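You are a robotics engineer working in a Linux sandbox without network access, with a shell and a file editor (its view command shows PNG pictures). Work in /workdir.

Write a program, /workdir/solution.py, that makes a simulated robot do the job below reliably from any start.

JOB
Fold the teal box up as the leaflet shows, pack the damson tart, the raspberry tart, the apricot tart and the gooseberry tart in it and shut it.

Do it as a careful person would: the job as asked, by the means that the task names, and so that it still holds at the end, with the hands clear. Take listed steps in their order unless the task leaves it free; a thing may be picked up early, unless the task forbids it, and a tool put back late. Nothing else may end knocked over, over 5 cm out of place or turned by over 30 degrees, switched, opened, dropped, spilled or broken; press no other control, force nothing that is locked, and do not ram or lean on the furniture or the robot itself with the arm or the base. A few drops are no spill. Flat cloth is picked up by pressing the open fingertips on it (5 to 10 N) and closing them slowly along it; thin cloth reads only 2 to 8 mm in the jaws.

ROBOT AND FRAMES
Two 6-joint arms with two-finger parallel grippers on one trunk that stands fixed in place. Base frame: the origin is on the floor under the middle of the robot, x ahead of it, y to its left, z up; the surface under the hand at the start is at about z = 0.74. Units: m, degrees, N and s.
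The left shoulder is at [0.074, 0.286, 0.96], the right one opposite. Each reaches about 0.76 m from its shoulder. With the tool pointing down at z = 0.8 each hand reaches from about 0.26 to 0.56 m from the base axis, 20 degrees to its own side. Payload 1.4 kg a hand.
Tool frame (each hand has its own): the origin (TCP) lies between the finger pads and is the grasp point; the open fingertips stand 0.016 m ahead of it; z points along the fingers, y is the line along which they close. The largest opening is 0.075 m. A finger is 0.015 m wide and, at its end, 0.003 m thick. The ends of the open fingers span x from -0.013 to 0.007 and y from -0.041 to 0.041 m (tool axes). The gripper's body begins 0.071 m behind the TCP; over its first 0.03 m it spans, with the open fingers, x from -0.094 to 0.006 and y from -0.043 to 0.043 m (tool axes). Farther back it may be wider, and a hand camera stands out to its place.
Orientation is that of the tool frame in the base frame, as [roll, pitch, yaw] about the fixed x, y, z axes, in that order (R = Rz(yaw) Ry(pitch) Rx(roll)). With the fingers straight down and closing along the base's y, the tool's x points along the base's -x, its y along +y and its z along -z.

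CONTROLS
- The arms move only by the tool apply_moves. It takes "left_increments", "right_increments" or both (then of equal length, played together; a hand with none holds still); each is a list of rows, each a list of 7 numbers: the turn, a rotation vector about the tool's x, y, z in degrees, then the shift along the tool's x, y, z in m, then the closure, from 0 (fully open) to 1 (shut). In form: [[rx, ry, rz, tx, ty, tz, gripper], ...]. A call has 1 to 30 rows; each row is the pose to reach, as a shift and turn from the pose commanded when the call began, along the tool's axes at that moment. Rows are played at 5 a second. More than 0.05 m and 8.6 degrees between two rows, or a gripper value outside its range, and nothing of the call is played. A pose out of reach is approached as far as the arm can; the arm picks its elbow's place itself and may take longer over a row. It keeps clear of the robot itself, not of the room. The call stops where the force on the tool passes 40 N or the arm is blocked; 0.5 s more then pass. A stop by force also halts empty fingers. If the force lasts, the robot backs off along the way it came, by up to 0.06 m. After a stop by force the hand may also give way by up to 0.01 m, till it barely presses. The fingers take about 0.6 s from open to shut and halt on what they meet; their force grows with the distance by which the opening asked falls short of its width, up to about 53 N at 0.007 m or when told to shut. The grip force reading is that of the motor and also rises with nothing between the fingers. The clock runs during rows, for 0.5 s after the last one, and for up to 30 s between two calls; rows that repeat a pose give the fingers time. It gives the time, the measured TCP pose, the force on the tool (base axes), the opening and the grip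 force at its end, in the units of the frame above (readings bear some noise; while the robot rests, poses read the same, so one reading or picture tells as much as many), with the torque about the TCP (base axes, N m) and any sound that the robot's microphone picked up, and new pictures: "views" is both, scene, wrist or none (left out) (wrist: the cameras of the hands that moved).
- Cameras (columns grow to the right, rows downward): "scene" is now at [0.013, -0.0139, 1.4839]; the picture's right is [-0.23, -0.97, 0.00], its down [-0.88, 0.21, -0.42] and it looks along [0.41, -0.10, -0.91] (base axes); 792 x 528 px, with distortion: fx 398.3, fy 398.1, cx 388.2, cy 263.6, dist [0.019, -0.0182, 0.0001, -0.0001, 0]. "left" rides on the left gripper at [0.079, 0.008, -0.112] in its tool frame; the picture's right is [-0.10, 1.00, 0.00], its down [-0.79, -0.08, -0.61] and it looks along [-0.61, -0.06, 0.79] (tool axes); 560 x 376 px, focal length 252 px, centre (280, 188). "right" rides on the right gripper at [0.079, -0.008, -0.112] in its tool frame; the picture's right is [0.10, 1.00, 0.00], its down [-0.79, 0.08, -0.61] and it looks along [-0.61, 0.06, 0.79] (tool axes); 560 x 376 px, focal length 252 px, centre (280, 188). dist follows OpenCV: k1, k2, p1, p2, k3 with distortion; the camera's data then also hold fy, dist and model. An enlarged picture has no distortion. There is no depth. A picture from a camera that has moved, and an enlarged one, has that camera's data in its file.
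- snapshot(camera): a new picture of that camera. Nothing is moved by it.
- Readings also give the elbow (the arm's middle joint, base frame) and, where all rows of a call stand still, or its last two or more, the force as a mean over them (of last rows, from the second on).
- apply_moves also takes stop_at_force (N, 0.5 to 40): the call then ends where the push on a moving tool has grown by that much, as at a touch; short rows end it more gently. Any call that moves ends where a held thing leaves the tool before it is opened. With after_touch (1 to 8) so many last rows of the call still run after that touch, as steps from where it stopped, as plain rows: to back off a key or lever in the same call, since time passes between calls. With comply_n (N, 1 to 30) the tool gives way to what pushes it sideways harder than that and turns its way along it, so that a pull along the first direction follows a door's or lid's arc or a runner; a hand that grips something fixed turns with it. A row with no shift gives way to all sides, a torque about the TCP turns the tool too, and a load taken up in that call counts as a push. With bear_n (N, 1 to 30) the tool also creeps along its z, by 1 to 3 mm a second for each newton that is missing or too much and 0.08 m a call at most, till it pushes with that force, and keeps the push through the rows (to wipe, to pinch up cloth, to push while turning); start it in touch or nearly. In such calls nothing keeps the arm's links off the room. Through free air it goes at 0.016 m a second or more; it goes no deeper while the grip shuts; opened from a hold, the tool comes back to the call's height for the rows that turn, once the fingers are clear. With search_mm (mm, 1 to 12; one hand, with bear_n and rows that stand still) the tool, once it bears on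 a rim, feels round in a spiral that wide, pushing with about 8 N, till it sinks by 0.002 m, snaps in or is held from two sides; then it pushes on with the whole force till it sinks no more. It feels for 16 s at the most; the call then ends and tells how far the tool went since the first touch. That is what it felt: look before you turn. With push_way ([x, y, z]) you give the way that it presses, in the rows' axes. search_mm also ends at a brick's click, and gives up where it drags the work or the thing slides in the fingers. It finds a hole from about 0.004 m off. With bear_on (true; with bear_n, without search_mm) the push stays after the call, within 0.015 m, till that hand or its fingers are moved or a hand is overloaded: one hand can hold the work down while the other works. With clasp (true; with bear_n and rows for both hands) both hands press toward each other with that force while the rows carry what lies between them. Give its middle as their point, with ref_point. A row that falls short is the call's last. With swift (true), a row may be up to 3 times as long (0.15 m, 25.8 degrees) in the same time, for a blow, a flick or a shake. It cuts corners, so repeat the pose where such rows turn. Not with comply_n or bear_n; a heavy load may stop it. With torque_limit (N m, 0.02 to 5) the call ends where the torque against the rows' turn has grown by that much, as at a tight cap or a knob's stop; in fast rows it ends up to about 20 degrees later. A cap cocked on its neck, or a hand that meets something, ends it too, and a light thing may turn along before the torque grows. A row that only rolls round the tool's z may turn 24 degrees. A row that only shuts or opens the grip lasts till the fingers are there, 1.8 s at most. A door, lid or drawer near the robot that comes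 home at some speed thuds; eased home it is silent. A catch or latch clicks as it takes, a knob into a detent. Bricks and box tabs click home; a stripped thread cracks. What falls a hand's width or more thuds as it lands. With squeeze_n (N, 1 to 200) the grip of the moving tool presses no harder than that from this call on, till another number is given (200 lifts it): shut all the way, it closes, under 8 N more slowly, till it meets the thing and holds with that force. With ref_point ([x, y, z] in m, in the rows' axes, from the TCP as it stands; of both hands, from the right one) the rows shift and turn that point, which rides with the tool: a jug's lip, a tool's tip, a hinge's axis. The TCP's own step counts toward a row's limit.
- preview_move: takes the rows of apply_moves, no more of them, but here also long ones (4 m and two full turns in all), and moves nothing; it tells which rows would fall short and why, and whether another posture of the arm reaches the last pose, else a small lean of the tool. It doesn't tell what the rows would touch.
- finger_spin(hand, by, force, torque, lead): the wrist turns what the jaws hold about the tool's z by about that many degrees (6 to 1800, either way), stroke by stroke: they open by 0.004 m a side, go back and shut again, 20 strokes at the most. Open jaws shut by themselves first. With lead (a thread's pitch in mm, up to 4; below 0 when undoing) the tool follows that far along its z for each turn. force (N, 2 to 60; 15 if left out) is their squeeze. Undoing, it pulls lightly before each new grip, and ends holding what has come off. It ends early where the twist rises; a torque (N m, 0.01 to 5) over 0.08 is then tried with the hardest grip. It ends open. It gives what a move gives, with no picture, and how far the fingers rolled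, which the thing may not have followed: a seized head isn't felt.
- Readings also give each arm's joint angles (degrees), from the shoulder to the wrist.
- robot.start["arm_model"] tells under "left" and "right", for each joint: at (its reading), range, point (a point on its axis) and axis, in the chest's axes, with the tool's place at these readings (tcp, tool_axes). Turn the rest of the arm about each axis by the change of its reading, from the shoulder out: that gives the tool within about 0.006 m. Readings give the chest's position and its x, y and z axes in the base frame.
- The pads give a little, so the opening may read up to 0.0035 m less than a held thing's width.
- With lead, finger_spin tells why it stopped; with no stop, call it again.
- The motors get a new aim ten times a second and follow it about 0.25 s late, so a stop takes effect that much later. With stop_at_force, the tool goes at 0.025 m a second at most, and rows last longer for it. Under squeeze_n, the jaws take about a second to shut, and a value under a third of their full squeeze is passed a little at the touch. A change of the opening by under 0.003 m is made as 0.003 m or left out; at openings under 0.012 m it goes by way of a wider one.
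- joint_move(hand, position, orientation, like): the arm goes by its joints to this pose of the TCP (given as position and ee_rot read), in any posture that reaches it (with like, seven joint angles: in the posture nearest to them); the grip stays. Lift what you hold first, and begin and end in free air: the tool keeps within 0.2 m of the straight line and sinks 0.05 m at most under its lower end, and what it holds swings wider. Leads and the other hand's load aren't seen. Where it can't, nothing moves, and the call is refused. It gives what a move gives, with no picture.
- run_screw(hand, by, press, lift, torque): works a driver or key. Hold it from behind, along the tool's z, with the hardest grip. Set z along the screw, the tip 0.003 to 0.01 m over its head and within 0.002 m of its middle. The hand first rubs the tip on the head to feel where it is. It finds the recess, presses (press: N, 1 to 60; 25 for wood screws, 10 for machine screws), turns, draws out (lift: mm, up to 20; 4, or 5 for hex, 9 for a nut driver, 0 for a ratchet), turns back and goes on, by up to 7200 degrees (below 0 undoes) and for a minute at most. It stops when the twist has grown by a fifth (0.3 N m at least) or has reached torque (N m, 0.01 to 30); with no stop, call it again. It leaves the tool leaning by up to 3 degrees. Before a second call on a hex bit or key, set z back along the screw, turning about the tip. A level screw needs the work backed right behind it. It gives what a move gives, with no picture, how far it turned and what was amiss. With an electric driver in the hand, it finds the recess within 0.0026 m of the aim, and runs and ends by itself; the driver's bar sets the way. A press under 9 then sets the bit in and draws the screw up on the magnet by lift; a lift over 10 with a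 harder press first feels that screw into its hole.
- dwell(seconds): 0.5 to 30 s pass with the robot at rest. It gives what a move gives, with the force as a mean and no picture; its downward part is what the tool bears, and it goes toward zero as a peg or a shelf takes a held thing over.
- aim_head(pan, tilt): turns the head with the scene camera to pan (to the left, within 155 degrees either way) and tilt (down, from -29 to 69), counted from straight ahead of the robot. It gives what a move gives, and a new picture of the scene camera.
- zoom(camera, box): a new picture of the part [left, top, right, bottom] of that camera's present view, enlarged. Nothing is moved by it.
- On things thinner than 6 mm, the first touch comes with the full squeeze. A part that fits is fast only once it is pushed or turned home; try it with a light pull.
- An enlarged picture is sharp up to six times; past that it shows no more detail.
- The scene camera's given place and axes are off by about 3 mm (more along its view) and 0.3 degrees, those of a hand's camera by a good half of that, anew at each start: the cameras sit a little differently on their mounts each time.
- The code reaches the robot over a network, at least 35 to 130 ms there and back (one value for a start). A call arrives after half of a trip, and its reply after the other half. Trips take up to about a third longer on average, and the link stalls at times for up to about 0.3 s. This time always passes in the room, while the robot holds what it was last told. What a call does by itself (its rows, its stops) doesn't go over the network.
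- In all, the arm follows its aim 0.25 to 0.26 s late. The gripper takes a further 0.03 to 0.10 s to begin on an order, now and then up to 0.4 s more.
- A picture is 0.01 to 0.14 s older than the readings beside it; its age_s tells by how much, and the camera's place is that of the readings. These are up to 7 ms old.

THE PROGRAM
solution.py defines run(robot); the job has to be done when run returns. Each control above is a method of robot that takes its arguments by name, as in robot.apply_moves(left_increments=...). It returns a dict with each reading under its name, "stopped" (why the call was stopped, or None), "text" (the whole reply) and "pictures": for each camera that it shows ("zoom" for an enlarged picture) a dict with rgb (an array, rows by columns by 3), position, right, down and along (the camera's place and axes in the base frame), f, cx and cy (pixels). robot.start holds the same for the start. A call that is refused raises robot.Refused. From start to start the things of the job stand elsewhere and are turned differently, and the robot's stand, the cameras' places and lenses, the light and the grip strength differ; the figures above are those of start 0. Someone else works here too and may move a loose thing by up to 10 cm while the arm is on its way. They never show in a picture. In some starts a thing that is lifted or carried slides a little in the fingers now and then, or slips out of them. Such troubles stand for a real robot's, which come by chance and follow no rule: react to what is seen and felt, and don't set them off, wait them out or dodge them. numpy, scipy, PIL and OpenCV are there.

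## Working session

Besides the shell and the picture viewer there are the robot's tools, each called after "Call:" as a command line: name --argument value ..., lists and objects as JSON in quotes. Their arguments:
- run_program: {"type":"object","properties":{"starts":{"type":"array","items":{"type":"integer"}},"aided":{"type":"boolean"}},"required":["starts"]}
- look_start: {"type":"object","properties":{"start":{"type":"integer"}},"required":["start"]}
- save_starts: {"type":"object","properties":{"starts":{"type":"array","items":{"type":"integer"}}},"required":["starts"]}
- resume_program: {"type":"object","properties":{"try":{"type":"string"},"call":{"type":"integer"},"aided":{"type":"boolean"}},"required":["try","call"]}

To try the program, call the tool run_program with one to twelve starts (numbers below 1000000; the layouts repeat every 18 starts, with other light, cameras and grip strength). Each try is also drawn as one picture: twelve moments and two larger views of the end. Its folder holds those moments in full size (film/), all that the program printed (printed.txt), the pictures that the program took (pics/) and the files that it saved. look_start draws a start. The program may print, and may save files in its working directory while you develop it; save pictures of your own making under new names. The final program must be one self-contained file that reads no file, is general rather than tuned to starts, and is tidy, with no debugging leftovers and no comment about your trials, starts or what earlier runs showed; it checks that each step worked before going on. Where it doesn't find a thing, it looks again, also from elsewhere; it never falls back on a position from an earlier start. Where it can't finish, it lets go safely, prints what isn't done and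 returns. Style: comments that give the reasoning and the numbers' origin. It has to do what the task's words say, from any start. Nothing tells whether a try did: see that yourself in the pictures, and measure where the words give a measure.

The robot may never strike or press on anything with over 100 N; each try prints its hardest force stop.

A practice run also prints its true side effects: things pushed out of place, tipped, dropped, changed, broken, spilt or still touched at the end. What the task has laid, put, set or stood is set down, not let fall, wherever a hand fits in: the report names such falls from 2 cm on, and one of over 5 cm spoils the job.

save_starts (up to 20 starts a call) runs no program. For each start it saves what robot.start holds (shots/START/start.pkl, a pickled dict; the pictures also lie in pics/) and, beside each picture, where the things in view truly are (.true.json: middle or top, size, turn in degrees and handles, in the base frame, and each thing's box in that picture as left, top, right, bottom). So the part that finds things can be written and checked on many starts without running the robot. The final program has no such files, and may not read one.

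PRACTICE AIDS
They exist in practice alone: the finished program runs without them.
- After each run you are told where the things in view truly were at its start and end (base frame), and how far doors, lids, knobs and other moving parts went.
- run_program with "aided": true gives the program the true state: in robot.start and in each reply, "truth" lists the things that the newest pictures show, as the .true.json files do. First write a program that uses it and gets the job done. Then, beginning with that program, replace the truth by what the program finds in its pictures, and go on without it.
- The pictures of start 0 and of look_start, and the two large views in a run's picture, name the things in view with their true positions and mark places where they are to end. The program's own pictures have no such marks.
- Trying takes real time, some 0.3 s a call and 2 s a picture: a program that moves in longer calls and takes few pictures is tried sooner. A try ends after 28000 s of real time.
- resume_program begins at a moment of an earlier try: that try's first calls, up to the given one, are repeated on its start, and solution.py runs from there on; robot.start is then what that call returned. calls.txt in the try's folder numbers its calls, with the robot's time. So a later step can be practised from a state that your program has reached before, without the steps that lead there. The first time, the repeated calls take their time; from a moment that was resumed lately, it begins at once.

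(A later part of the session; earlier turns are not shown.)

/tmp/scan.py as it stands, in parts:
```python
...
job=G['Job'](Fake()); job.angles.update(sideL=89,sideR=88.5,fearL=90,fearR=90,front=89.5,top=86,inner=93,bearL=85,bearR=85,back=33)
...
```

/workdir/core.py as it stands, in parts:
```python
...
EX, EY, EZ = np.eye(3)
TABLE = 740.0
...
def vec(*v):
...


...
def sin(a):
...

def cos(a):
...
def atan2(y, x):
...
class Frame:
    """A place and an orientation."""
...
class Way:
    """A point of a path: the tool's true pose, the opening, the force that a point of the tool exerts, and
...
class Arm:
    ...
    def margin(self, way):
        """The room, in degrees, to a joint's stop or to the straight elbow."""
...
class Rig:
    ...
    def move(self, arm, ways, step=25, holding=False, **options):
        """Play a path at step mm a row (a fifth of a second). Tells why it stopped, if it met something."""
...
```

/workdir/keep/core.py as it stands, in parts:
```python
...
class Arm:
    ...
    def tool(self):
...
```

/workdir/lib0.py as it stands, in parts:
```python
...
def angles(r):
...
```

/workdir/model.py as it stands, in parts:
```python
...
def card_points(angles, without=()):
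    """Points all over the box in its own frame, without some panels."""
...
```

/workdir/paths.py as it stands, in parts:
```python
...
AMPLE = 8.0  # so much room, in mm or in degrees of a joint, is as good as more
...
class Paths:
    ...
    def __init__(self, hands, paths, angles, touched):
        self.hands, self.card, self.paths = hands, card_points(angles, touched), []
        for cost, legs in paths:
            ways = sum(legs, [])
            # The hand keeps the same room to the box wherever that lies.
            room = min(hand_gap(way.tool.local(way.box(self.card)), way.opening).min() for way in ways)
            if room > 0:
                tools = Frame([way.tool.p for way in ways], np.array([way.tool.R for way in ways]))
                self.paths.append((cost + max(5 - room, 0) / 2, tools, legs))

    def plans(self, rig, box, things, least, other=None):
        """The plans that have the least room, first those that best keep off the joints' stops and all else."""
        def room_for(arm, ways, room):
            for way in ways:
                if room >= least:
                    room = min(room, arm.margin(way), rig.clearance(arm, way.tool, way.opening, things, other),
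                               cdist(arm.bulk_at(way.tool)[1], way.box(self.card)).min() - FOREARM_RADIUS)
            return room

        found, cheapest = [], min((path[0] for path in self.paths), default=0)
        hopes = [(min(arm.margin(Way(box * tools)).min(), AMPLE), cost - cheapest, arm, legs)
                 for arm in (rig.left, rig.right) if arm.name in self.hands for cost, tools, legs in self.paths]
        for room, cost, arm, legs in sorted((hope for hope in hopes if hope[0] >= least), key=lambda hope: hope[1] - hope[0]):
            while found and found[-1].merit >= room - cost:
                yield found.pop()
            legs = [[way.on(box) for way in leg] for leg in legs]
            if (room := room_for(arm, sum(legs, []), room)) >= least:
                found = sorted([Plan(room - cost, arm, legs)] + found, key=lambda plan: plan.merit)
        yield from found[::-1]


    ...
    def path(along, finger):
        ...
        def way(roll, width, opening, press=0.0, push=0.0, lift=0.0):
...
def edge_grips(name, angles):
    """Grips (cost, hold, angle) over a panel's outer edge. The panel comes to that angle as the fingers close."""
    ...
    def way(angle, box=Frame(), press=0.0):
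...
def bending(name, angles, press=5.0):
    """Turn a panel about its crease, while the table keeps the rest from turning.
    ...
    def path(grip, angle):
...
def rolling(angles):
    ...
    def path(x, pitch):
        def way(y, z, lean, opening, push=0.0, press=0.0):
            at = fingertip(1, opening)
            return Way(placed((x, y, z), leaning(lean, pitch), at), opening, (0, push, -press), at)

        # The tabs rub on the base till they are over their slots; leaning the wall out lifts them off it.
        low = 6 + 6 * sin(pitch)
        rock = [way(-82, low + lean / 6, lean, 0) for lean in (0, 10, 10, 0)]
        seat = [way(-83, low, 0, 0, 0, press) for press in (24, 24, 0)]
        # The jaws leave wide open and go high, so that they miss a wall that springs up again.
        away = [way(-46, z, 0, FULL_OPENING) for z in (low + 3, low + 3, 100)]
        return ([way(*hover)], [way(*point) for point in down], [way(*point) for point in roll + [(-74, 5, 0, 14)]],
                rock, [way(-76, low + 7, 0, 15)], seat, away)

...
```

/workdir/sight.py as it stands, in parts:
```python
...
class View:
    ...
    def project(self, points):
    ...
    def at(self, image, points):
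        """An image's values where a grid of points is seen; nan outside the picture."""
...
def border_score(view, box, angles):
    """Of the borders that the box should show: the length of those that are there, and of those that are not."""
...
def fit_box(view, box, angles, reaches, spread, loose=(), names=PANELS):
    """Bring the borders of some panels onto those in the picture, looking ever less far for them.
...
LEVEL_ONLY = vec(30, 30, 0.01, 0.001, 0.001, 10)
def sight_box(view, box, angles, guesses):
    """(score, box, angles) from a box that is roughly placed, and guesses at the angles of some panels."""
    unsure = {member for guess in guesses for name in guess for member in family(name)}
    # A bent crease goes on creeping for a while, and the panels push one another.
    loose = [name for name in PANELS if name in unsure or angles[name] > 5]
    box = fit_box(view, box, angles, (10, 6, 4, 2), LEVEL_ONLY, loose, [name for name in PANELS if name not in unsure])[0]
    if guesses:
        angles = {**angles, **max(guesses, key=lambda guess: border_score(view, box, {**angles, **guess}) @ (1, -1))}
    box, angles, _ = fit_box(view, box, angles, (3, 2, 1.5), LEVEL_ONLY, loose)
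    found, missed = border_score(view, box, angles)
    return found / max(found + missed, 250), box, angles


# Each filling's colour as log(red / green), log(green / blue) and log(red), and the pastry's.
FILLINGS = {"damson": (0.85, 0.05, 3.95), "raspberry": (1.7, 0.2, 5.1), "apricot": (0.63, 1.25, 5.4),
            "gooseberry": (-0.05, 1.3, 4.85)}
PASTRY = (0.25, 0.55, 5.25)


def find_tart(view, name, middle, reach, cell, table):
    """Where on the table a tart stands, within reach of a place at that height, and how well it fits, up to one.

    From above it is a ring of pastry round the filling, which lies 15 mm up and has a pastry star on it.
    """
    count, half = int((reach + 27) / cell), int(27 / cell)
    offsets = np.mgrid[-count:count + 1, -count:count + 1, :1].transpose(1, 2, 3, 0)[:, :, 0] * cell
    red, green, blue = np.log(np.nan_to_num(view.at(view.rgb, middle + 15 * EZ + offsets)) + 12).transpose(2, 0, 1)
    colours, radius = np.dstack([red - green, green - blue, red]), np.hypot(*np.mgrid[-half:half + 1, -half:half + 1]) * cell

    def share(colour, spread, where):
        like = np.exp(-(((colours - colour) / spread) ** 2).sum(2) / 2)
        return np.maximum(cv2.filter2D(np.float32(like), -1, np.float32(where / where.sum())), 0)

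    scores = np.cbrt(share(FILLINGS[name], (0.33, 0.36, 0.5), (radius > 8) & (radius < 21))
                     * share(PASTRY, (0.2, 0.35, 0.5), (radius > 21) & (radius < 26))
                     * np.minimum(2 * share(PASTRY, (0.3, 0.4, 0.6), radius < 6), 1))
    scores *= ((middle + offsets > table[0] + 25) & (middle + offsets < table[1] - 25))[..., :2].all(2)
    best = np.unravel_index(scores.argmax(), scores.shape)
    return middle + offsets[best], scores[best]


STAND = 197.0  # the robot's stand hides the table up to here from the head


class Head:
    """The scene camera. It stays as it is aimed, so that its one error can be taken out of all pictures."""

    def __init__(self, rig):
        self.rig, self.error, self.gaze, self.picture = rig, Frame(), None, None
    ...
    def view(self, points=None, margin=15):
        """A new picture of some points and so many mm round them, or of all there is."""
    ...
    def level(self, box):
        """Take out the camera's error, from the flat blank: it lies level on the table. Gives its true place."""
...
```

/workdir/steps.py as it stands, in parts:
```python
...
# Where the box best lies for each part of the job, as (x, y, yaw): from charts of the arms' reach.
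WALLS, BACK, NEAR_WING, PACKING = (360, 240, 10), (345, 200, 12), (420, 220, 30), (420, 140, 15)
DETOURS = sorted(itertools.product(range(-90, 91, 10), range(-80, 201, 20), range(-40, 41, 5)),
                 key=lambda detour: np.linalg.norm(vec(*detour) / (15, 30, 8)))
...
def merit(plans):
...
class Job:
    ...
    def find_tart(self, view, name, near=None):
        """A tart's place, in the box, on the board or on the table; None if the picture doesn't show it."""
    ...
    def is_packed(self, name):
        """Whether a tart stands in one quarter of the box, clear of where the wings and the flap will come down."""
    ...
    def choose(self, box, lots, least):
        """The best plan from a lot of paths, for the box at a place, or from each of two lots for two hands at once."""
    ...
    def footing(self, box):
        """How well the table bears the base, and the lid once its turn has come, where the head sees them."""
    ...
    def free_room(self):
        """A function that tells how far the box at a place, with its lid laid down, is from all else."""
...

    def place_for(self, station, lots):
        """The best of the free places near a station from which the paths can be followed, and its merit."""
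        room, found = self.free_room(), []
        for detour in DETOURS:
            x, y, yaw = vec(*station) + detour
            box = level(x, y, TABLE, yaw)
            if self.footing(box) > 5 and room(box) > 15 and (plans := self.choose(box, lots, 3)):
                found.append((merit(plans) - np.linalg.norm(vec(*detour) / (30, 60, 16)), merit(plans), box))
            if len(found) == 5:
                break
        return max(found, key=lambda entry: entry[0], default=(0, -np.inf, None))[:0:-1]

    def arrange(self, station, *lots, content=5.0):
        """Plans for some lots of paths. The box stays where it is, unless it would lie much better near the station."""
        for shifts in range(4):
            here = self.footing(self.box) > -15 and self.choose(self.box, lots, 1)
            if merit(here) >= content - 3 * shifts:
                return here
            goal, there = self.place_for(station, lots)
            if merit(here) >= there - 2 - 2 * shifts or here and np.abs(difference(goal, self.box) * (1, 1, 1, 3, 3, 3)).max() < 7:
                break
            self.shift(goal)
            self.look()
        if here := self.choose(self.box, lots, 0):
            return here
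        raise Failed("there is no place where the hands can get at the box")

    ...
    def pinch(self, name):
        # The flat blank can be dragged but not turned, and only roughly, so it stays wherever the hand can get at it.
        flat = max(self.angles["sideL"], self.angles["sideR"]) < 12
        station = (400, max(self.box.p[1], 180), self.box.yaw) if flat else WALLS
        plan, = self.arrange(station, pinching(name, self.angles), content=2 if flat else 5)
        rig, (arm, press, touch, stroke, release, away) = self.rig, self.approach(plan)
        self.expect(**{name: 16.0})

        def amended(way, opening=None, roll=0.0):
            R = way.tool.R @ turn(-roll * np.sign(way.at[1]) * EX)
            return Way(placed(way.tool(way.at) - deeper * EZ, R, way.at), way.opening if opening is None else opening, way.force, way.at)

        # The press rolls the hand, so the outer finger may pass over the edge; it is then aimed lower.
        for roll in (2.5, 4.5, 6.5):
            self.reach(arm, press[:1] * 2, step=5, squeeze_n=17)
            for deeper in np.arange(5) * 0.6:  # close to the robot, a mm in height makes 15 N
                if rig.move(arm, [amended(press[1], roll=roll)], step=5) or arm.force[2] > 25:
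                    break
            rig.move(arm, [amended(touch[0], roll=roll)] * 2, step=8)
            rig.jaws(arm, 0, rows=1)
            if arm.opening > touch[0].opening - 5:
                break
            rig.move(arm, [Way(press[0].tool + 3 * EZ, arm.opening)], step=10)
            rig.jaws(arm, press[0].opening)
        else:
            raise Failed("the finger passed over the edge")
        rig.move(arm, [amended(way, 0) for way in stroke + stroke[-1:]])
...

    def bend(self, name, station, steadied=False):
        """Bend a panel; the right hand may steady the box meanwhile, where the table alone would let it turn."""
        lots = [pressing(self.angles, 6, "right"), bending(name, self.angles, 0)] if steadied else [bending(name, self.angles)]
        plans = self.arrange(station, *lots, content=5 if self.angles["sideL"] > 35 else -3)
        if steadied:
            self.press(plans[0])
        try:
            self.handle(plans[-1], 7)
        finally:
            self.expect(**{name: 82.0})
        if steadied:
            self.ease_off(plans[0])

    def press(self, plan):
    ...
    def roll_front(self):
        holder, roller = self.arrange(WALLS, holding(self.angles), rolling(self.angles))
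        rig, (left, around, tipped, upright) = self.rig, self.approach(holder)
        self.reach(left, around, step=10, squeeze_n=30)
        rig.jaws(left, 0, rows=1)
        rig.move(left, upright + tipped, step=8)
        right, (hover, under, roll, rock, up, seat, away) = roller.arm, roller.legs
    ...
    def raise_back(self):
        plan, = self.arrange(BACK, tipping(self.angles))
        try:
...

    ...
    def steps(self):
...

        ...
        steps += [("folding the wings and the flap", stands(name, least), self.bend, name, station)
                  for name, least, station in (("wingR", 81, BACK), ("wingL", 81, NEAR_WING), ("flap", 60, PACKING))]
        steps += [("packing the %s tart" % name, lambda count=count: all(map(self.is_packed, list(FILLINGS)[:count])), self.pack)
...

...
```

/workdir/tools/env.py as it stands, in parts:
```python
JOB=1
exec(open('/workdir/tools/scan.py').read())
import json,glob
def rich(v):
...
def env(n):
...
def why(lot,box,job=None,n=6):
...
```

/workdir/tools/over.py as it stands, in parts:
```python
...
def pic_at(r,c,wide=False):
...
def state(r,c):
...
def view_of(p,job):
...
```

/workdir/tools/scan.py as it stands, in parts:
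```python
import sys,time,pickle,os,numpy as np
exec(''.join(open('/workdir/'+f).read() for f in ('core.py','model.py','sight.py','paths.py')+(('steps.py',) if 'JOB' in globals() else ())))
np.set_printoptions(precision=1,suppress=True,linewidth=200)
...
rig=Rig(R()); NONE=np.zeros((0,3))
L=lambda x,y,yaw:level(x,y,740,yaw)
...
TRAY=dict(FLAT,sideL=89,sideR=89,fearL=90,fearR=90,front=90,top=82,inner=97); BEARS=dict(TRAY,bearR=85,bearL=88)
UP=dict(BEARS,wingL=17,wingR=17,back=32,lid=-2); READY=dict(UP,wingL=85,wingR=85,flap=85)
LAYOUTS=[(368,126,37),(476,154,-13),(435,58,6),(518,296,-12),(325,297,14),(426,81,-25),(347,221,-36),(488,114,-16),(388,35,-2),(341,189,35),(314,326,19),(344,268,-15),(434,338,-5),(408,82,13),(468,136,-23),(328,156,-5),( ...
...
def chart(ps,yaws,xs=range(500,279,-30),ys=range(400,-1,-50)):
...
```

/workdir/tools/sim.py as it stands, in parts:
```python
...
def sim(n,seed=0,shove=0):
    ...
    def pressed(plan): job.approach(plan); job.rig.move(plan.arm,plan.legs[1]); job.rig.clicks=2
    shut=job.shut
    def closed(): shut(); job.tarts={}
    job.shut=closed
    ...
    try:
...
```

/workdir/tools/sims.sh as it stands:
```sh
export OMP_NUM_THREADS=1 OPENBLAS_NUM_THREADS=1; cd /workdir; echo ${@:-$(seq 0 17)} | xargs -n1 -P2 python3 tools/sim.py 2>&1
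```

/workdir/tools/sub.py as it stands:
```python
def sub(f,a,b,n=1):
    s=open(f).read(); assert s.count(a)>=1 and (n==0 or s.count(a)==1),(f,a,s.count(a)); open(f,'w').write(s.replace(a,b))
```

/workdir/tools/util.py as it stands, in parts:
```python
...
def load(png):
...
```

```bash
cd /workdir && cat > /tmp/e1.py <<'E'
exec(open('/workdir/tools/sub.py').read())
sub('paths.py','''        # The tabs rub on the base till they are over their slots; leaning the wall out lifts them off it.
        low = 6 + 6 * sin(pitch)
        rock = [way(-82, low + lean / 6, lean, 0) for lean in (0, 10, 10, 0)]
''','''        # The tabs would jam on the base short of their slots. The hand leans out, so that its pad lifts the inner wall.
        low = 6 + 6 * sin(pitch)
        rock = [way(-82, low - 2 + lean / 4, lean, 0) for lean in (0, 0, 7, 7, 7, 0)]
''')
sub('steps.py','''            for deeper in np.arange(5) * 0.6:  # close to the robot, a mm in height makes 15 N
                if rig.move(arm, [amended(press[1], roll=roll)], step=5) or arm.force[2] > 25:
                    break
''','''            deeper = 0.0
            for _ in range(4):  # close to the robot, a mm in height makes 15 N
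                force = 40 if rig.move(arm, [amended(press[1], roll=roll)], step=5) else arm.force[2]
                if 25 < force < 37:
                    break
                deeper += 0.6 * np.sign(30 - force)
''')
sub('tools/scan.py',"UP=dict(BEARS,wingL=17,wingR=17,back=32,lid=-2)","UP=dict(BEARS,wingL=14.5,wingR=14.5,back=26,lid=0)")
sub('tools/sim.py',"    shut=job.shut\n","""    rbk,pn=job.raise_back,job.pinch
    def backed(): rbk(); job.angles.update(back=rnd.uniform(24.5,30),lid=rnd.uniform(-3,3))
    def pinched(name): pn(name); job.angles[name]=rnd.uniform(13.5,17)
    job.raise_back,job.pinch=backed,pinched
    shut=job.shut
""")
E
python3 /tmp/e1.py; cat > /tmp/c.py <<'E'
exec(open('/workdir/tools/env.py').read())
for w in (14.5,55):
    A=dict(UP,wingR=85,wingL=w); print('wingL',w); chart([bending('wingL',A)],(-30,-15,0,15,30,45),xs=range(520,299,-40),ys=range(360,59,-60))
print('wingR'); chart([bending('wingR',UP)],(-30,-15,0,15,30,45),xs=range(440,279,-40),ys=range(360,59,-60))
E
time python3 /tmp/c.py
```

```text
wingL 14.5
     yaw -30            | yaw -15            | yaw 0              | yaw 15             | yaw 30             | yaw 45            
520    .  .  .  .  .  . |   .  .  .  .  .  . |   .  .  .  .  .  . |   .  .  .  .  .  . |   .  .  .  .  .  0 |   .  . -2  3  4  4
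480    .  .  .  .  .  . |   .  .  .  .  .  . |   .  .  .  .  .  . |   .  .  .  .  .  . |   .  .  .  . -1  3 |   .  .  .  .  .  .
440    .  .  .  .  .  . |   .  .  .  .  .  . |   .  .  .  .  .  . |   .  .  .  .  .  . |   .  .  .  .  .  . |   . -6  .  .  .  .
400   -3  .  .  .  .  . |   .  .  .  .  .  . |   .  .  .  .  .  . |   .  .  .  .  . -4 |   .  .  .  .  .  . |   .  .  .  .  .  .
360   -1 -3 -4  .  .  . |  -3 -4 -7  .  .  . |  -4  .  .  .  .  . |   .  .  .  .  .  . |   .  .  .  .  .  . |   .  .  .  .  .  .
320    6 -2  .  .  .  . |  -4  .  .  .  .  . |   .  .  .  .  .  . |   .  .  .  .  .  . |   .  .  .  .  .  . |   .  .  .  .  .  .
wingL 55
     yaw -30            | yaw -15            | yaw 0              | yaw 15             | yaw 30             | yaw 45            
520    .  .  .  .  .  . |   .  .  .  .  .  . |   .  .  .  .  .  . |   .  .  .  .  .  . |   .  .  .  .  .  0 |   .  .  0  5  5  5
480    .  .  .  .  .  . |   .  .  .  .  .  . |   .  .  .  .  .  . |   .  .  .  .  .  . |   .  .  .  .  0  5 |   .  .  .  .  .  .
440    .  .  .  .  .  . |   .  .  .  .  .  . |   .  .  .  .  .  . |   .  .  .  .  .  . |   .  .  .  .  .  . |   . -1  .  .  .  .
400   -2  .  .  .  .  . |   .  .  .  .  .  . |   .  .  .  .  .  . |   .  .  .  .  .  0 |   .  .  .  .  .  . |   .  .  .  .  .  .
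360    0  0 -1  .  .  . |  -1 -2 -3  .  .  . |  -2 -3 -5  .  .  . |  -6 -4  .  .  .  . |   .  .  .  .  .  . |   .  .  .  .  .  .
320    6  2 -3 -3  .  . |   0 -1 -3 -3  .  . |  -3  .  .  .  .  0 |  -4  .  .  .  .  . |   .  .  .  .  .  . |   .  .  .  .  .  .
wingR
     yaw -30            | yaw -15            | yaw 0              | yaw 15             | yaw 30             | yaw 45            
440    .  .  .  .  .  . |   .  .  .  .  .  . |   .  .  .  .  .  . |   .  .  .  .  .  . |   .  .  .  .  .  . |   .  .  .  .  .  .
400   -3 -4 -4  .  .  . |  -4 -4  .  .  .  . |   .  .  .  .  .  . |   .  .  .  .  .  . |   .  .  .  .  .  . |   .  .  .  .  .  .
360    2  1  1 -4  .  . |   1  1  0  .  .  . |   1  0  0 -6 -5 -6 |  -4 -2  .  .  .  . |  -3  .  .  .  .  . |   .  .  .  .  .  .
320    2  2  3  1  .  . |   2  3  3  1 -3  . |   3  3  2  .  .  . |   3  3  .  .  .  . |   3  .  .  .  .  . |   .  .  .  .  .  .
280    3  4  3  3  1  . |   3  3  3  3  1 -6 |   3  3  2  .  .  . |   3  .  .  .  .  . |   2  .  .  .  .  . |   .  .  .  .  .  .
real	0m23.210s
user	0m23.062s
sys	0m0.133s
```

```bash
cd /workdir && cat > /tmp/c.py <<'E'
exec(open('/workdir/tools/env.py').read())
A=dict(UP,wingR=85); lot=bending('wingL',A); print(len(lot.paths),len(edge_grips('wingL',A)))
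for b in ((420,220,30),(440,200,10),(400,200,0)):
    print(b); why(lot,L(*b),None,4)
# which grips are dropped for touching the box
for cost,g,angle in edge_grips('wingL',A):
    pass
E
time python3 /tmp/c.py
```

```text
85 150
(420, 220, 30)
1.9 5.1 left joint 2.8 14 [-20.  67.  84.  85.  81. -85.] clear 1.9 0 fore 24.5
0.5 9.0 left joint 3.5 14 [-25.  66.  85.  85.  67. -88.] clear 0.5 0 fore 27.9
-4.6 7.7 left joint 2.7 14 [-30.  66.  85.  85.  71. -91.] clear -4.6 1 fore 28.1
-4.7 6.1 left joint 3.0 14 [-39.  66.  85.  85.  98.  87.] clear -4.7 0 fore 31.4
(440, 200, 10)
-17.0 9.2 left joint -17.0 14 [-13.  84.  47. 105. 127.  89.] clear 4.4 14 fore 18.1
-17.0 9.8 left joint -17.0 14 [-13.  84.  47. 105. 127.  89.] clear 4.4 14 fore 18.1
-17.0 10.6 left joint -17.0 14 [-13.  84.  47. 105. 127.  89.] clear 4.4 14 fore 18.1
-18.5 9.6 left joint -18.5 0 [ 21.  20. 139.  45. 151. 137.] clear 4.4 14 fore 23.3
(400, 200, 0)
-8.8 9.8 left joint -8.8 14 [-12.  79.  55.  97. 133.  82.] clear 0.1 1 fore 18.2
-8.8 10.6 left joint -8.8 14 [-12.  79.  55.  97. 133.  82.] clear 4.4 14 fore 18.2
-9.5 8.9 left joint -9.5 14 [ -8.  79.  57.  98. 130.  86.] clear -1.6 0 fore 23.6
-9.5 9.6 left joint -9.5 14 [ -8.  79.  57.  98. 130.  86.] clear 4.4 14 fore 23.6
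real	0m5.999s
user	0m5.996s
sys	0m0.119s
```

```bash
cd /workdir && cat > /tmp/c.py <<'E'
exec(open('/workdir/tools/env.py').read())
A=dict(UP,wingR=85)
for n,B in (('wingL',A),('wingR',UP),('flap',dict(A,wingL=85))):
    print(n); chart([bending(n,B)],(-45,-30,-15,0,15),xs=range(440,259,-40),ys=range(520,279,-40))
for n in range(18):
    for f in glob.glob('/workdir/runs/07[4-9]*/states.pkl'):
        if int(f.split('start')[1].split('/')[0])%18==n:
            S=rich(list(pickle.load(open(f,'rb')).values())[0])['job']
            if 'table' in S: print(n,S['table'][0][:2],S['table'][1][:2],[(s.min(0)[:2],s.max(0)[1]) for s in S['signs']]); break
E
time python3 /tmp/c.py | sed 's/array//g;s/np.float64//g'
```

```text
wingL
     yaw -45               | yaw -30               | yaw -15               | yaw 0                 | yaw 15               
440    .  .  .  .  .  .  . |   .  .  .  .  .  .  . |   .  .  .  .  .  .  . |   .  .  .  .  .  .  . |   .  .  .  .  .  .  .
400    . -1 -1 -1 -1 -1 -1 |   .  .  .  . -3 -5  . |   .  .  .  .  .  .  . |   .  .  .  .  .  .  . |   .  .  .  .  .  .  .
360   -1 -1 -1  0  0  0 -2 |  -1 -1 -1 -1 -1 -2 -4 |   . -2 -1 -2 -3 -4 -4 |   .  . -3 -4 -4  .  . |   .  .  .  .  .  .  .
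320    4  4  6  6  6  6  6 |  -1  0  4  4  6  4 -4 |  -1 -1 -1  0 -4 -6  . |  -1 -2 -2  .  .  .  . |   . -3  .  .  .  .  .
280    5  6  6  6  6  6  6 |   4  6  6  6  6  6  . |   0  4  6  5  1  .  . |  -1  0 -2  3  .  .  . |  -2 -3  .  .  .  .  .
wingR
     yaw -45               | yaw -30               | yaw -15               | yaw 0                 | yaw 15               
440    .  .  .  .  .  .  . |   .  .  .  .  .  .  . |   .  .  .  .  .  .  . |   .  .  .  .  .  .  . |   .  .  .  .  .  .  .
400    .  . -3 -3 -3 -3 -3 |   .  . -7 -3 -3 -4 -4 |   .  .  . -4 -4 -4 -4 |   .  .  .  .  .  .  . |   .  .  .  .  .  .  .
360   -2 -2  1  2  2  2  2 |  -4 -3 -2  2  2  1  1 |   . -3 -3  0  1  1  1 |   . -4  0  1  1  1 -2 |   . -6 -4 -4 -4 -2 -2
320    3  3  3  3  3  3  3 |  -2  2  3  3  2  2  2 |  -3  2  2  2  2  3  3 |  -3  0  1  2  3  3  3 |  -4  1  1  2  3  3  2
280    4  4  4  4  4  4  4 |   2  3  3  3  3  4  3 |   2  3  3  3  3  3  3 |   2  2  2  3  3  3  3 |   0  1  3  3  3  1  .
flap
     yaw -45               | yaw -30               | yaw -15               | yaw 0                 | yaw 15               
440    .  .  .  .  .  .  . |   .  .  .  .  .  .  . |   .  .  .  .  .  .  . |   .  .  .  .  .  .  . |   .  .  .  .  0  3  4
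400    .  .  .  .  .  .  . |   .  .  .  .  .  .  . |   .  .  .  .  .  .  . |   .  .  .  .  .  .  . |   .  .  .  . -2  3  4
360    .  .  .  .  .  .  . |   .  .  .  .  .  .  . |   .  .  .  .  .  .  . |   .  .  .  .  .  .  . |   .  .  .  .  .  3  3
320    .  .  .  .  .  .  . |   .  .  .  .  .  .  . |   .  .  .  .  .  .  . |   .  .  .  .  .  .  . |   .  .  .  .  .  0  2
280    .  .  .  .  .  .  . |   .  .  .  .  .  .  . |   .  .  .  .  .  .  . |   .  .  .  .  .  .  . |   .  .  .  .  . -3  .
0 [ 120. -536.] [736. 860.] [(([520.,  80.]), (696.0))]
1 [ 216. -432.] [736. 964.] [(([688.,  56.]), (552.0))]
2 [ 220. -536.] [736. 848.] [(([680.,  16.]), (484.0))]
3 [ 268. -440.] [736. 960.] [(([748.,  96.]), (568.0))]
4 [ 152. -436.] [732. 956.] [(([520.,  28.]), (628.0))]
5 [ 168. -592.] [736. 804.] [(([ 580., -216.]), (300.0))]
6 [ 168. -484.] [736. 908.] [(([672., -60.]), (428.0))]
7 [ 260. -544.] [736. 852.] [(([692.,  60.]), (524.0))]
8 [ 212. -536.] [736. 860.] [(([600.,  92.]), (560.0))]
9 [ 104. -488.] [736. 896.] [(([584.,  56.]), (552.0))]
10 [ 132. -440.] [736. 960.] [(([560., 192.]), (704.0))]
11 [ 172. -440.] [736. 952.] [(([664.,  36.]), (520.0))]
12 [ 224. -388.] [ 736. 1004.] [(([668., 176.]), (704.0))]
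14 [ 224. -584.] [736. 804.] [(([688., -40.]), (440.0))]
real	0m23.810s
user	0m23.915s
sys	0m0.070s
```

```bash
cd /workdir && FROM=wingR sh tools/p.sh 075_start3 | tail -9 | cut -c1-700; grep -h weak runs/075*/printed.txt | sort | uniq -c | sort -k4 | tr '\n' ' ' | tr -s ' '
```

```text
--- 075_start3
wingR pinch l8 #396 s95 (362 247 4) wingR=15
back raise_back l6 #412 s94 (359 247 5) back=30
wingR ->(355 320 -3) #427 s96 (355 320 -3) bend l1 STOP #431 row 1 (left hand): the held thing left the tool #441 s93 (349 315 3) back=26 wingR=43(12) bend l5 #455 s95 (347 314 5) wingR=13 ->(375 320 -23) #470 s98 (373 322 -21) bend l-6 #485 s96 (343 320 -27) lid=1(-4) wingR=71 ->(365 200 2) #500 s95 (366 203 2) lid=1(-4) bend l7 #514 s95 (369 205 2) wingR=85
wingL ->(510 140 35) #529 s95 (511 137 35) bend l-2 #545 s95 (514 137 35) wingL=85
flap bend l8 #560 s94 (514 135 35) flap=70
damson pack r-1 weak damson 0.35 #577 s92 (514 135 35) no-damson pack r-1 weak damson 0.31 !! the damson tart has been moved #596 s92 (514 135 35) no-damson pack r-1 !! the damson tart has been moved #615 s92 (514 135 35) no-damson pack r-1 !! the damson tart has been moved #634 s92 (514 135 35) no-damson pack r-1 !! the damson tart has been moved #653 s92 (514 135 35) no-damson pack r-1 !! the damson tart has been moved #672 s92 (514 135 35) no-damson
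FAILED packing the damson tart
END calls 672 real 3220s
 1 weak damson 0.31 2 weak damson 0.35 1 weak damson 0.39 1 weak raspberry 0.45 
```

```bash
cd /workdir && python3 tools/over.py 075_start3 441 577
```

```text
(no output)
```

View /tmp/a.png

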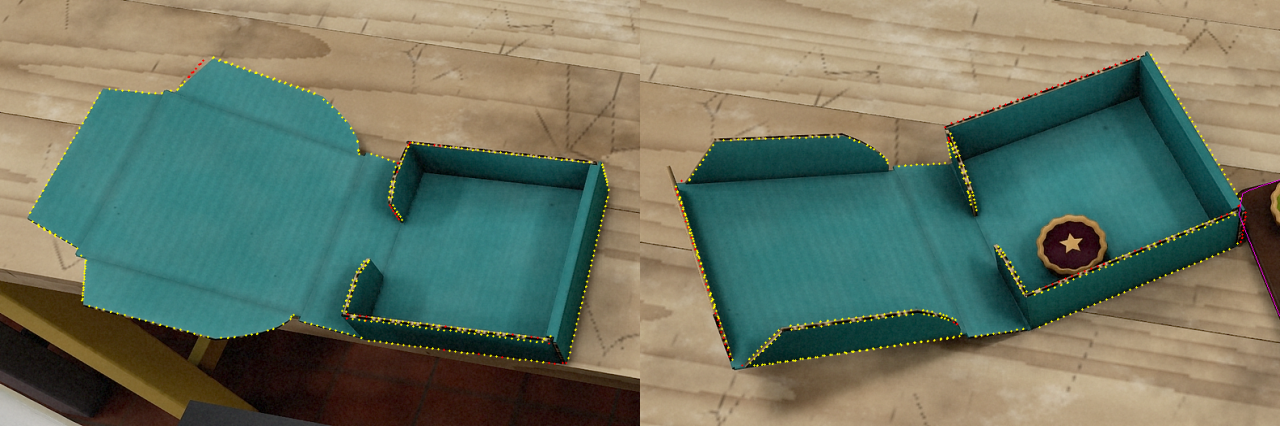

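```bash
cd /workdir && cat > /tmp/c.py <<'E'
LIB=1
exec(open('/workdir/tools/over.py').read())
rows={k:[] for k in FILLINGS}
for d in sorted(glob.glob('runs/07[45]_*')):
    r=os.path.basename(d); S=pickle.load(open(d+'/states.pkl','rb')); cs=sorted(S)
    for c in [cs[0]]+[c for c in cs if S[c]['job']['angles']['flap']>50 and S[c]['job']['angles']['lid']<20][-3::2]:
        job=state(r,c)
        if not job.table: continue
        v=view_of(pic_at(r,c,True),job)
        for k in FILLINGS:
            P=job.tarts.get(k,job.box(vec(-35,35,3))); P,s=find_tart(v,k,P,12,.7,job.table)
            ring=np.array([[(q*cos(a),q*sin(a),15) for a in range(0,360,10)] for q in (11,13,15,17)])+P
            R_,G,B=np.log(v.at(v.rgb,ring).reshape(-1,3)+12).T
            rows[k].append((s,job.is_packed(k) or k not in job.tarts,np.median(R_-G),np.median(G-B),np.median(R_)))
np.set_printoptions(precision=2)
for k,v in rows.items():
    v=np.array(v)
    for p in (0,1):
        w=v[v[:,1]==p]
        if len(w): print(k,p,len(w),w.min(0)[[0,2,3,4]],w.max(0)[[0,2,3,4]])
E
python3 /tmp/c.py
```

```text
damson 0 18 [ 0.59  0.76 -0.13  3.69] [0.8  1.09 0.45 4.37]
damson 1 10 [ 0.41  0.55 -0.02  3.42] [0.77 1.02 0.3  4.06]
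raspberry 0 20 [0.5  1.55 0.02 4.76] [0.7  1.99 0.58 5.38]
raspberry 1 8 [0.59 1.62 0.11 4.88] [0.65 1.94 0.4  5.21]
apricot 0 23 [0.75 0.44 1.24 5.28] [0.89 0.75 1.53 5.58]
apricot 1 5 [0.74 0.58 1.37 5.28] [0.83 0.7  1.51 5.5 ]
gooseberry 0 25 [ 0.76 -0.09  1.35  4.6 ] [0.9  0.04 1.55 5.23]
gooseberry 1 3 [ 0.74 -0.09  1.38  4.67] [ 0.81 -0.01  1.47  5.  ]
```

```bash
cd /workdir && cat > /tmp/c.py <<'E'
LIB=1
exec(open('/workdir/tools/over.py').read())
src=open('sight.py').read(); src=src[src.index('def find_tart'):src.index('STAND =')]
V={'old':(dict(FILLINGS),(0.33,0.36,0.5)),'new':({"damson": (0.82, 0.15, 3.85), "raspberry": (1.75, 0.28, 5.05), "apricot": (0.6, 1.38, 5.42),"gooseberry": (-0.03, 1.43, 4.88)},(0.33,0.36,0.65))}
exec(src.replace('(0.33, 0.36, 0.5)','SP').replace('return middle + offsets[best], scores[best]','return scores,middle+offsets'))
out={(n,k):[] for n in V for k in FILLINGS}
for d in sorted(glob.glob('runs/07[456]_*')):
    r=os.path.basename(d); S=pickle.load(open(d+'/states.pkl','rb')); cs=sorted(S)
    for c in [cs[0]]+[c for c in cs if S[c]['job']['angles']['flap']>50 and S[c]['job']['angles']['lid']<20][-1:]:
        job=state(r,c)
        if not job.table: continue
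        v=view_of(pic_at(r,c,True),job)
        for n,(FILLINGS,SP) in V.items():
          for k in FILLINGS:
            P=job.tarts.get(k,job.box(vec(-35,35,3))); s=find_tart(v,k,P,12,.7,job.table)[0].max()
            sc,pts=find_tart(v,k,vec(430,0,752),480,2.,job.table); sc[np.linalg.norm(pts-P,axis=2)<45]=0
            Q=pts[np.unravel_index(sc.argmax(),sc.shape)]
            out[n,k].append((s,find_tart(v,k,Q,12,.7,job.table)[0].max()))
for k,v in out.items(): v=np.array(v); print(k,'true min %.2f'%v[:,0].min(),'false max %.2f'%v[:,1].max())
E
python3 /tmp/c.py
```

```text
('old', 'damson') true min 0.41 false max 0.72
('old', 'raspberry') true min 0.50 false max 0.24
('old', 'apricot') true min 0.74 false max 0.50
('old', 'gooseberry') true min 0.74 false max 0.74
('new', 'damson') true min 0.46 false max 0.65
('new', 'raspberry') true min 0.53 false max 0.27
('new', 'apricot') true min 0.76 false max 0.53
('new', 'gooseberry') true min 0.74 false max 0.73
```

```bash
cd /workdir && sed -i '$d' /tmp/c.py && sed -i 's/job.table)\[0\].max()))$/job.table)[0].max(),r,c,k in job.tarts,Q[:2],P[:2]))/' /tmp/c.py && cat >> /tmp/c.py <<'E'
for k,v in out.items():
    if k[0]=='new':
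        for e in sorted(v,key=lambda e:-e[1])[:3]+sorted(v,key=lambda e:e[0])[:2]: print(k[1],'%.2f %.2f'%e[:2],*e[2:])
E
python3 /tmp/c.py
```

```text
damson 0.77 0.65 075_start38 10 True [ 416. -362.] [ 436.  -320.7]
damson 0.74 0.62 076_start42 8 True [ 534. -300.] [ 569.3 -269.3]
damson 0.72 0.61 075_start42 8 True [ 534. -300.] [ 569.3 -269.3]
damson 0.46 0.49 075_start3 672 False [ 294. -414.] [465.3 143.5]
damson 0.64 0.43 076_start40 8 True [404. -44.] [512. -78.]
raspberry 0.68 0.27 074_start12 9 True [394.  12.] [321.3 -30. ]
raspberry 0.69 0.22 075_start41 8 True [ 352. -352.] [ 420. -300.]
raspberry 0.63 0.21 074_start12 642 True [438. 218.] [374.9 203.5]
raspberry 0.53 0.05 075_start3 672 True [ 294. -414.] [ 566. -108.]
raspberry 0.53 0.13 075_start43 9 True [ 430. -382.] [ 512.7 -364. ]
apricot 0.86 0.53 074_start12 9 True [ 368. -108.] [440.  -64.7]
apricot 0.86 0.53 075_start41 8 True [ 364. -228.] [ 298.  -279.3]
apricot 0.82 0.51 075_start45 9 True [ 508. -230.] [ 472. -154.]
apricot 0.76 0.46 074_start8 713 True [ 612. -168.] [379.6 193.4]
apricot 0.76 0.34 075_start3 672 True [524. -28.] [449.3 -66. ]
gooseberry 0.87 0.73 074_start8 713 True [ 582. -152.] [ 621.1 -171.5]
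gooseberry 0.87 0.49 075_start38 10 True [ 492. -252.] [ 557.3 -304. ]
gooseberry 0.87 0.48 074_start10 11 True [390. -98.] [ 471.3 -125.3]
gooseberry 0.74 0.44 075_start10 611 True [454. 118.] [394.2  98.7]
gooseberry 0.76 0.33 075_start3 672 True [450. -66.] [524.7 -28. ]
```

```bash
cd /workdir && cat > /tmp/e1.py <<'E'
exec(open('/workdir/tools/sub.py').read())
s=open('sight.py').read(); a=s.index('# Each filling'); b=s.index('STAND =')
s=s[:a]+'''# Each filling's colour as log(red / green), log(green / blue) and log(red), and the pastry's.
FILLINGS = {"damson": (0.82, 0.15, 3.85), "raspberry": (1.75, 0.28, 5.05), "apricot": (0.6, 1.38, 5.42),
            "gooseberry": (-0.03, 1.43, 4.88)}
PASTRY = (0.25, 0.55, 5.2)


def find_tart(view, name, middle, reach, cell, table):
    """Where on the table a tart stands, within reach of a place at that height, and how well it fits, up to one.

    From above it is a ring of pastry round the filling, which lies 15 mm up and has a pastry star on it.
    """
    count, half = int((reach + 27) / cell), int(27 / cell)
    offsets = np.mgrid[-count:count + 1, -count:count + 1, :1].transpose(1, 2, 3, 0)[:, :, 0] * cell
    red, green, blue = np.log(np.nan_to_num(view.at(view.rgb, middle + 15 * EZ + offsets)) + 12).transpose(2, 0, 1)
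    colours, (x, y) = np.dstack([red - green, green - blue, red]), np.mgrid[-half:half + 1, -half:half + 1] * cell
    radius, thirds = np.hypot(x, y), atan2(y, x) % 360 // 120

    def like(colour, spread):
        return np.float32(np.exp(-(((colours - colour) / spread) ** 2).sum(2) / 2))

    def share(likeness, inner, outer):
        """How much of a ring has a colour; little, unless each third of it has."""
        parts = [np.float32((radius >= inner) & (radius < outer) & (thirds == third)) for third in range(3)]
        return np.cbrt(np.prod([np.maximum(cv2.filter2D(likeness, -1, part / part.sum()), 0) for part in parts], 0))

    fillings = {other: like(colour, (0.33, 0.36, 0.65)) for other, colour in FILLINGS.items()}
    scores = np.cbrt(share(fillings[name] * (fillings[name] >= np.max(list(fillings.values()), 0)), 8, 21)
                     * share(like(PASTRY, (0.2, 0.35, 0.55)), 21, 26)
                     * np.minimum(2 * share(like(PASTRY, (0.3, 0.4, 0.6)), 0, 6), 1))
    scores *= ((middle + offsets > table[0] + 25) & (middle + offsets < table[1] - 25))[..., :2].all(2)
    best = np.unravel_index(scores.argmax(), scores.shape)
    return middle + offsets[best], scores[best]


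'''+s[b:]
open('sight.py','w').write(s)
sub('sight.py','''    if guesses:
        angles = {**angles, **max(guesses, key=lambda guess: border_score(view, box, {**angles, **guess}) @ (1, -1))}
    box, angles, _ = fit_box(view, box, angles, (3, 2, 1.5), LEVEL_ONLY, loose)
    found, missed = border_score(view, box, angles)
''','''
    def worth(fit):
        return border_score(view, *fit) @ (1, -1)

    # A panel looks much alike at two angles, one to each side of the line of sight, so the best other guess is fitted too.
    best, *others = sorted(guesses or [{}], key=lambda guess: -worth((box, {**angles, **guess})))
    others = [guess for guess in others if any(abs(a - best.get(name, angles[name])) > 15 for name, a in guess.items())]
    box, angles = max((fit_box(view, box, {**angles, **guess}, (3, 2, 1.5), LEVEL_ONLY, loose)[:2] for guess in [best] + others[:1]),
                      key=worth)
    found, missed = border_score(view, box, angles)
''')
sub('steps.py','''WALLS, BACK, NEAR_WING, PACKING = (360, 240, 10), (345, 200, 12), (420, 220, 30), (420, 140, 15)''',
'''WALLS, WINGS, PACKING = [(360, 240, 10)], [(310, 400, -25), (500, 150, 40)], [(420, 140, 15)]''')
sub('steps.py','range(-80, 201, 20)','range(-120, 201, 20)')
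s=open('steps.py').read(); a=s.index('    def place_for'); b=s.index('    def arrange')
s=s[:a]+'''    def place_for(self, stations, lots):
        """The best of the free places near some stations from which the paths can be followed, and its merit."""
        room, best = self.free_room(), (-np.inf, None, -np.inf)
        for station in stations:
            count = 0
            for detour in DETOURS:
                if count >= (5 if best[2] > 2.5 else 25) or best[0] > 4.5:
                    break
                x, y, yaw = vec(*station) + detour
                box = level(x, y, TABLE, yaw)
                if self.footing(box) > 5 and room(box) > 15 and (plans := self.choose(box, lots, 3)):
                    found = merit(plans) - np.linalg.norm(vec(*detour) / (40, 80, 20)), box, merit(plans)
                    best, count = max(best, found, key=lambda entry: entry[0]), count + 1
        return best[1:]

'''+s[b:]
s=s.replace('def arrange(self, station,','def arrange(self, stations,').replace('much better near the station','much better near a station').replace('self.place_for(station,','self.place_for(stations,')
s=s.replace('station = (400, max(self.box.p[1], 180), self.box.yaw) if','stations = [(400, max(self.box.p[1], 180), self.box.yaw)] if').replace('self.arrange(station,','self.arrange(stations,').replace('def bend(self, name, station,','def bend(self, name, stations,')
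s=s.replace('self.arrange(BACK,','self.arrange(WALLS,').replace('81, BACK)','81, WINGS)').replace('81, NEAR_WING)','81, WINGS)')
open('steps.py','w').write(s)
sub('paths.py','''                tools = Frame([way.tool.p for way in ways], np.array([way.tool.R for way in ways]))
                self.paths.append((cost + max(5 - room, 0) / 2, tools, legs))
''','''                self.paths.append((cost + max(5 - room, 0) / 2, len(tools), legs))
                tools += [way.tool for way in ways]
        self.tools = Frame([tool.p for tool in tools], np.array([tool.R for tool in tools]))
''')
sub('paths.py','self.hands, self.card, self.paths = hands, card_points(angles, touched), []','self.hands, self.card, self.paths, tools = hands, card_points(angles, touched), [], []')
sub('paths.py','''        found, cheapest = [], min((path[0] for path in self.paths), default=0)
        hopes = [(min(arm.margin(Way(box * tools)).min(), AMPLE), cost - cheapest, arm, legs)
                 for arm in (rig.left, rig.right) if arm.name in self.hands for cost, tools, legs in self.paths]
''','''        if not self.paths:
            return
        costs, starts, paths = zip(*self.paths)
        found, hopes = [], []
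        for arm in (getattr(rig, hand) for hand in self.hands):
            margins = np.minimum.reduceat(arm.margin(Way(box * self.tools)), starts)
            hopes += [(min(margin, AMPLE), cost - min(costs), arm, legs) for margin, cost, legs in zip(margins, costs, paths)]
''')
E
python3 /tmp/e1.py; cat > /tmp/c.py <<'E'
LIB=1
exec(open('/workdir/tools/over.py').read())
src=open('sight.py').read(); src=src[src.index('def find_tart'):src.index('STAND =')]
exec(src.replace('return middle + offsets[best], scores[best]','return scores,middle+offsets'))
out={k:[] for k in FILLINGS}
for d in sorted(glob.glob('runs/07[456]_*')):
    r=os.path.basename(d); S=pickle.load(open(d+'/states.pkl','rb')); cs=sorted(S)
    for c in [cs[0]]+[c for c in cs if S[c]['job']['angles']['flap']>50 and S[c]['job']['angles']['lid']<20][-1:]:
        job=state(r,c)
        if not job.table: continue
        v=view_of(pic_at(r,c,True),job)
        for k in FILLINGS:
            P=job.tarts.get(k,job.box(vec(-35,35,3))); s=find_tart(v,k,P,12,.7,job.table)[0].max(); t=time.time()
            sc,pts=find_tart(v,k,vec(430,0,752),480,2.,job.table); s0=sc[np.linalg.norm(pts-P,axis=2)<25].max(); sc[np.linalg.norm(pts-P,axis=2)<45]=0
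            out[k].append((s,s0,sc.max(),time.time()-t))
for k,v in out.items(): v=np.array(v); print(k,'true min %.2f %.2f'%tuple(v[:,:2].min(0)),'false max %.2f  t %.2f'%tuple(v[:,2:].max(0)))
E
python3 /tmp/c.py; time sh tools/sims.sh 0 3 4 7 | cut -c1-900 | sed 's/|sideL.*|back/ ../'
```

```text
damson true min 0.49 0.49 false max 0.48  t 0.34
raspberry true min 0.54 0.53 false max 0.00  t 0.33
apricot true min 0.76 0.74 false max 0.29  t 0.34
gooseberry true min 0.76 0.77 false max 0.19  t 0.32
raising the sides: the finger passed over the edge
raising the sides: the finger passed over the edge
loosening the wings: the finger passed over the edge
loosening the wings: the finger passed over the edge
0  56s  .. l5 |wingR >(287 440 0) l3 |wingL >(308 400 -20) l6 |flap >(419 139 14) l6 |damso r3 |raspb r2 |apric r2 |goose r3 |lid r8,l8
raising the sides: the finger passed over the edge
raising the sides: the finger passed over the edge
loosening the wings: the finger passed over the edge
loosening the wings: the finger passed over the edge
3  82s  .. l5 |wingR >(358 357 -10) l2 |wingL >(491 211 32) >(551 152 50) l6 |flap l8 |damso >(429 119 15) r2 |raspb r2 |apric r2 |goose r2 |lid r8,l8
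raising the sides: the finger passed over the edge
raising the sides: the finger passed over the edge
loosening the wings: the finger passed over the edge
loosening the wings: the finger passed over the edge
4  44s  .. l6 |wingR >(298 403 -5) l3 |wingL >(311 398 -30) l5 |flap >(420 141 16) l6 |damso r1 |raspb r2 |apric r2 |goose r2 |lid r7,l8
raising the sides: the finger passed over the edge
raising the sides: the finger passed over the edge
loosening the wings: the finger passed over the edge
loosening the wings: the finger passed over the edge
7  36s  .. l6 |wingR >(349 381 -26) l3 |wingL >(456 205 20) >(498 132 40) l3 |flap l8 |damso >(419 122 15) r2 |raspb r2 |apric r3 |goose r3 |lid r7,l8
real	1m59.175s
user	3m38.653s
sys	0m0.391s
```

```bash
cd /workdir && python3 - <<'E'
exec(open('/workdir/tools/sub.py').read())
sub('tools/sim.py',"def pinched(name): pn(name);","def pinched(name): rb.tart=1.3; pn(name); rb.tart=False;")
LIB=1
exec(open('/workdir/tools/over.py').read())
job=state('075_start3',672); p=pic_at('075_start3',672,True); v=view_of(p,job); im=p['rgb'][...,::-1].copy()
cv2.circle(im,tuple(np.int32(v.project(vec(294,-414,765)))),22,(255,0,0)); cv2.imwrite('/tmp/a.png',im)
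E
```

```text
(no output)
```

View /tmp/a.png

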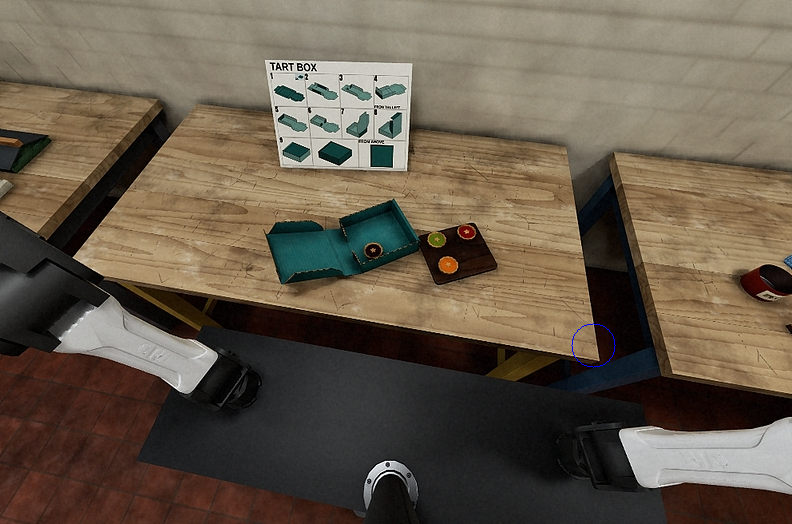

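```bash
cd /workdir && python3 - <<'E'
exec(open('/workdir/tools/sub.py').read())
sub('sight.py','radius, thirds = np.hypot(x, y), atan2(y, x) % 360 // 120','radius, quarters = np.hypot(x, y), atan2(y, x) % 360 // 90')
sub('sight.py','''        """How much of a ring has a colour; little, unless each third of it has."""
        parts = [np.float32((radius >= inner) & (radius < outer) & (thirds == third)) for third in range(3)]
        return np.cbrt(np.prod([np.maximum(cv2.filter2D(likeness, -1, part / part.sum()), 0) for part in parts], 0))
''','''        """How much of a ring has a colour; little, unless each quarter of it has some."""
        parts = [np.float32((radius >= inner) & (radius < outer) & (quarters == quarter)) for quarter in range(4)]
        shares = np.maximum([cv2.filter2D(likeness, -1, part / part.sum()) for part in parts], 0)
        return np.sqrt(shares.min(0) * shares.max(0))
''')
E
python3 /tmp/c.py
```

```text
damson true min 0.48 0.48 false max 0.48  t 0.42
raspberry true min 0.52 0.51 false max 0.00  t 0.38
apricot true min 0.74 0.73 false max 0.29  t 0.41
gooseberry true min 0.72 0.73 false max 0.19  t 0.40
```

```bash
cd /workdir && cat > /tmp/d.py <<'E'
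LIB=1
exec(open('/workdir/tools/over.py').read())
src=open('sight.py').read(); src=src[src.index('def find_tart'):src.index('STAND =')]
exec(src.replace('return middle + offsets[best], scores[best]','return middle+offsets[best],scores[best],share(fillings[name],8,21)[best],share(like(PASTRY, (0.2, 0.35, 0.55)), 21, 26)[best],share(like(PASTRY, (0.3, 0.4, 0.6)), 0, 6)[best]'))
for r,c in (('075_start3',672),('075_start43',9)):
  job=state(r,c); v=view_of(pic_at(r,c,True),job)
  for k,P in [('damson',vec(294,-414,752)),('damson',job.tarts.get('damson',job.box(vec(-35,35,3)))),('raspberry',job.tarts['raspberry']),('apricot',job.tarts['apricot'])]:
    o=find_tart(v,k,P,12,.7,job.table); print(k,o[0],['%.2f'%x for x in o[1:]])
E
python3 /tmp/d.py
```

```text
damson [ 302.4 -411.9  752. ] ['0.32', '0.10', '0.33', '0.75']
damson [463.2 138.6 743. ] ['0.48', '0.48', '0.23', '0.62']
raspberry [ 564.6 -108.   752. ] ['0.55', '0.53', '0.32', '0.61']
apricot [449.3 -65.3 752. ] ['0.77', '0.81', '0.57', '0.59']
damson [ 322.7 -381.1  752. ] ['0.28', '0.02', '0.94', '0.96']
damson [ 430.  -381.3  752. ] ['0.74', '0.55', '0.73', '0.86']
raspberry [ 512.  -363.3  752. ] ['0.52', '0.30', '0.48', '0.66']
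apricot [ 410.7 -294.   752. ] ['0.80', '0.83', '0.62', '0.54']
```

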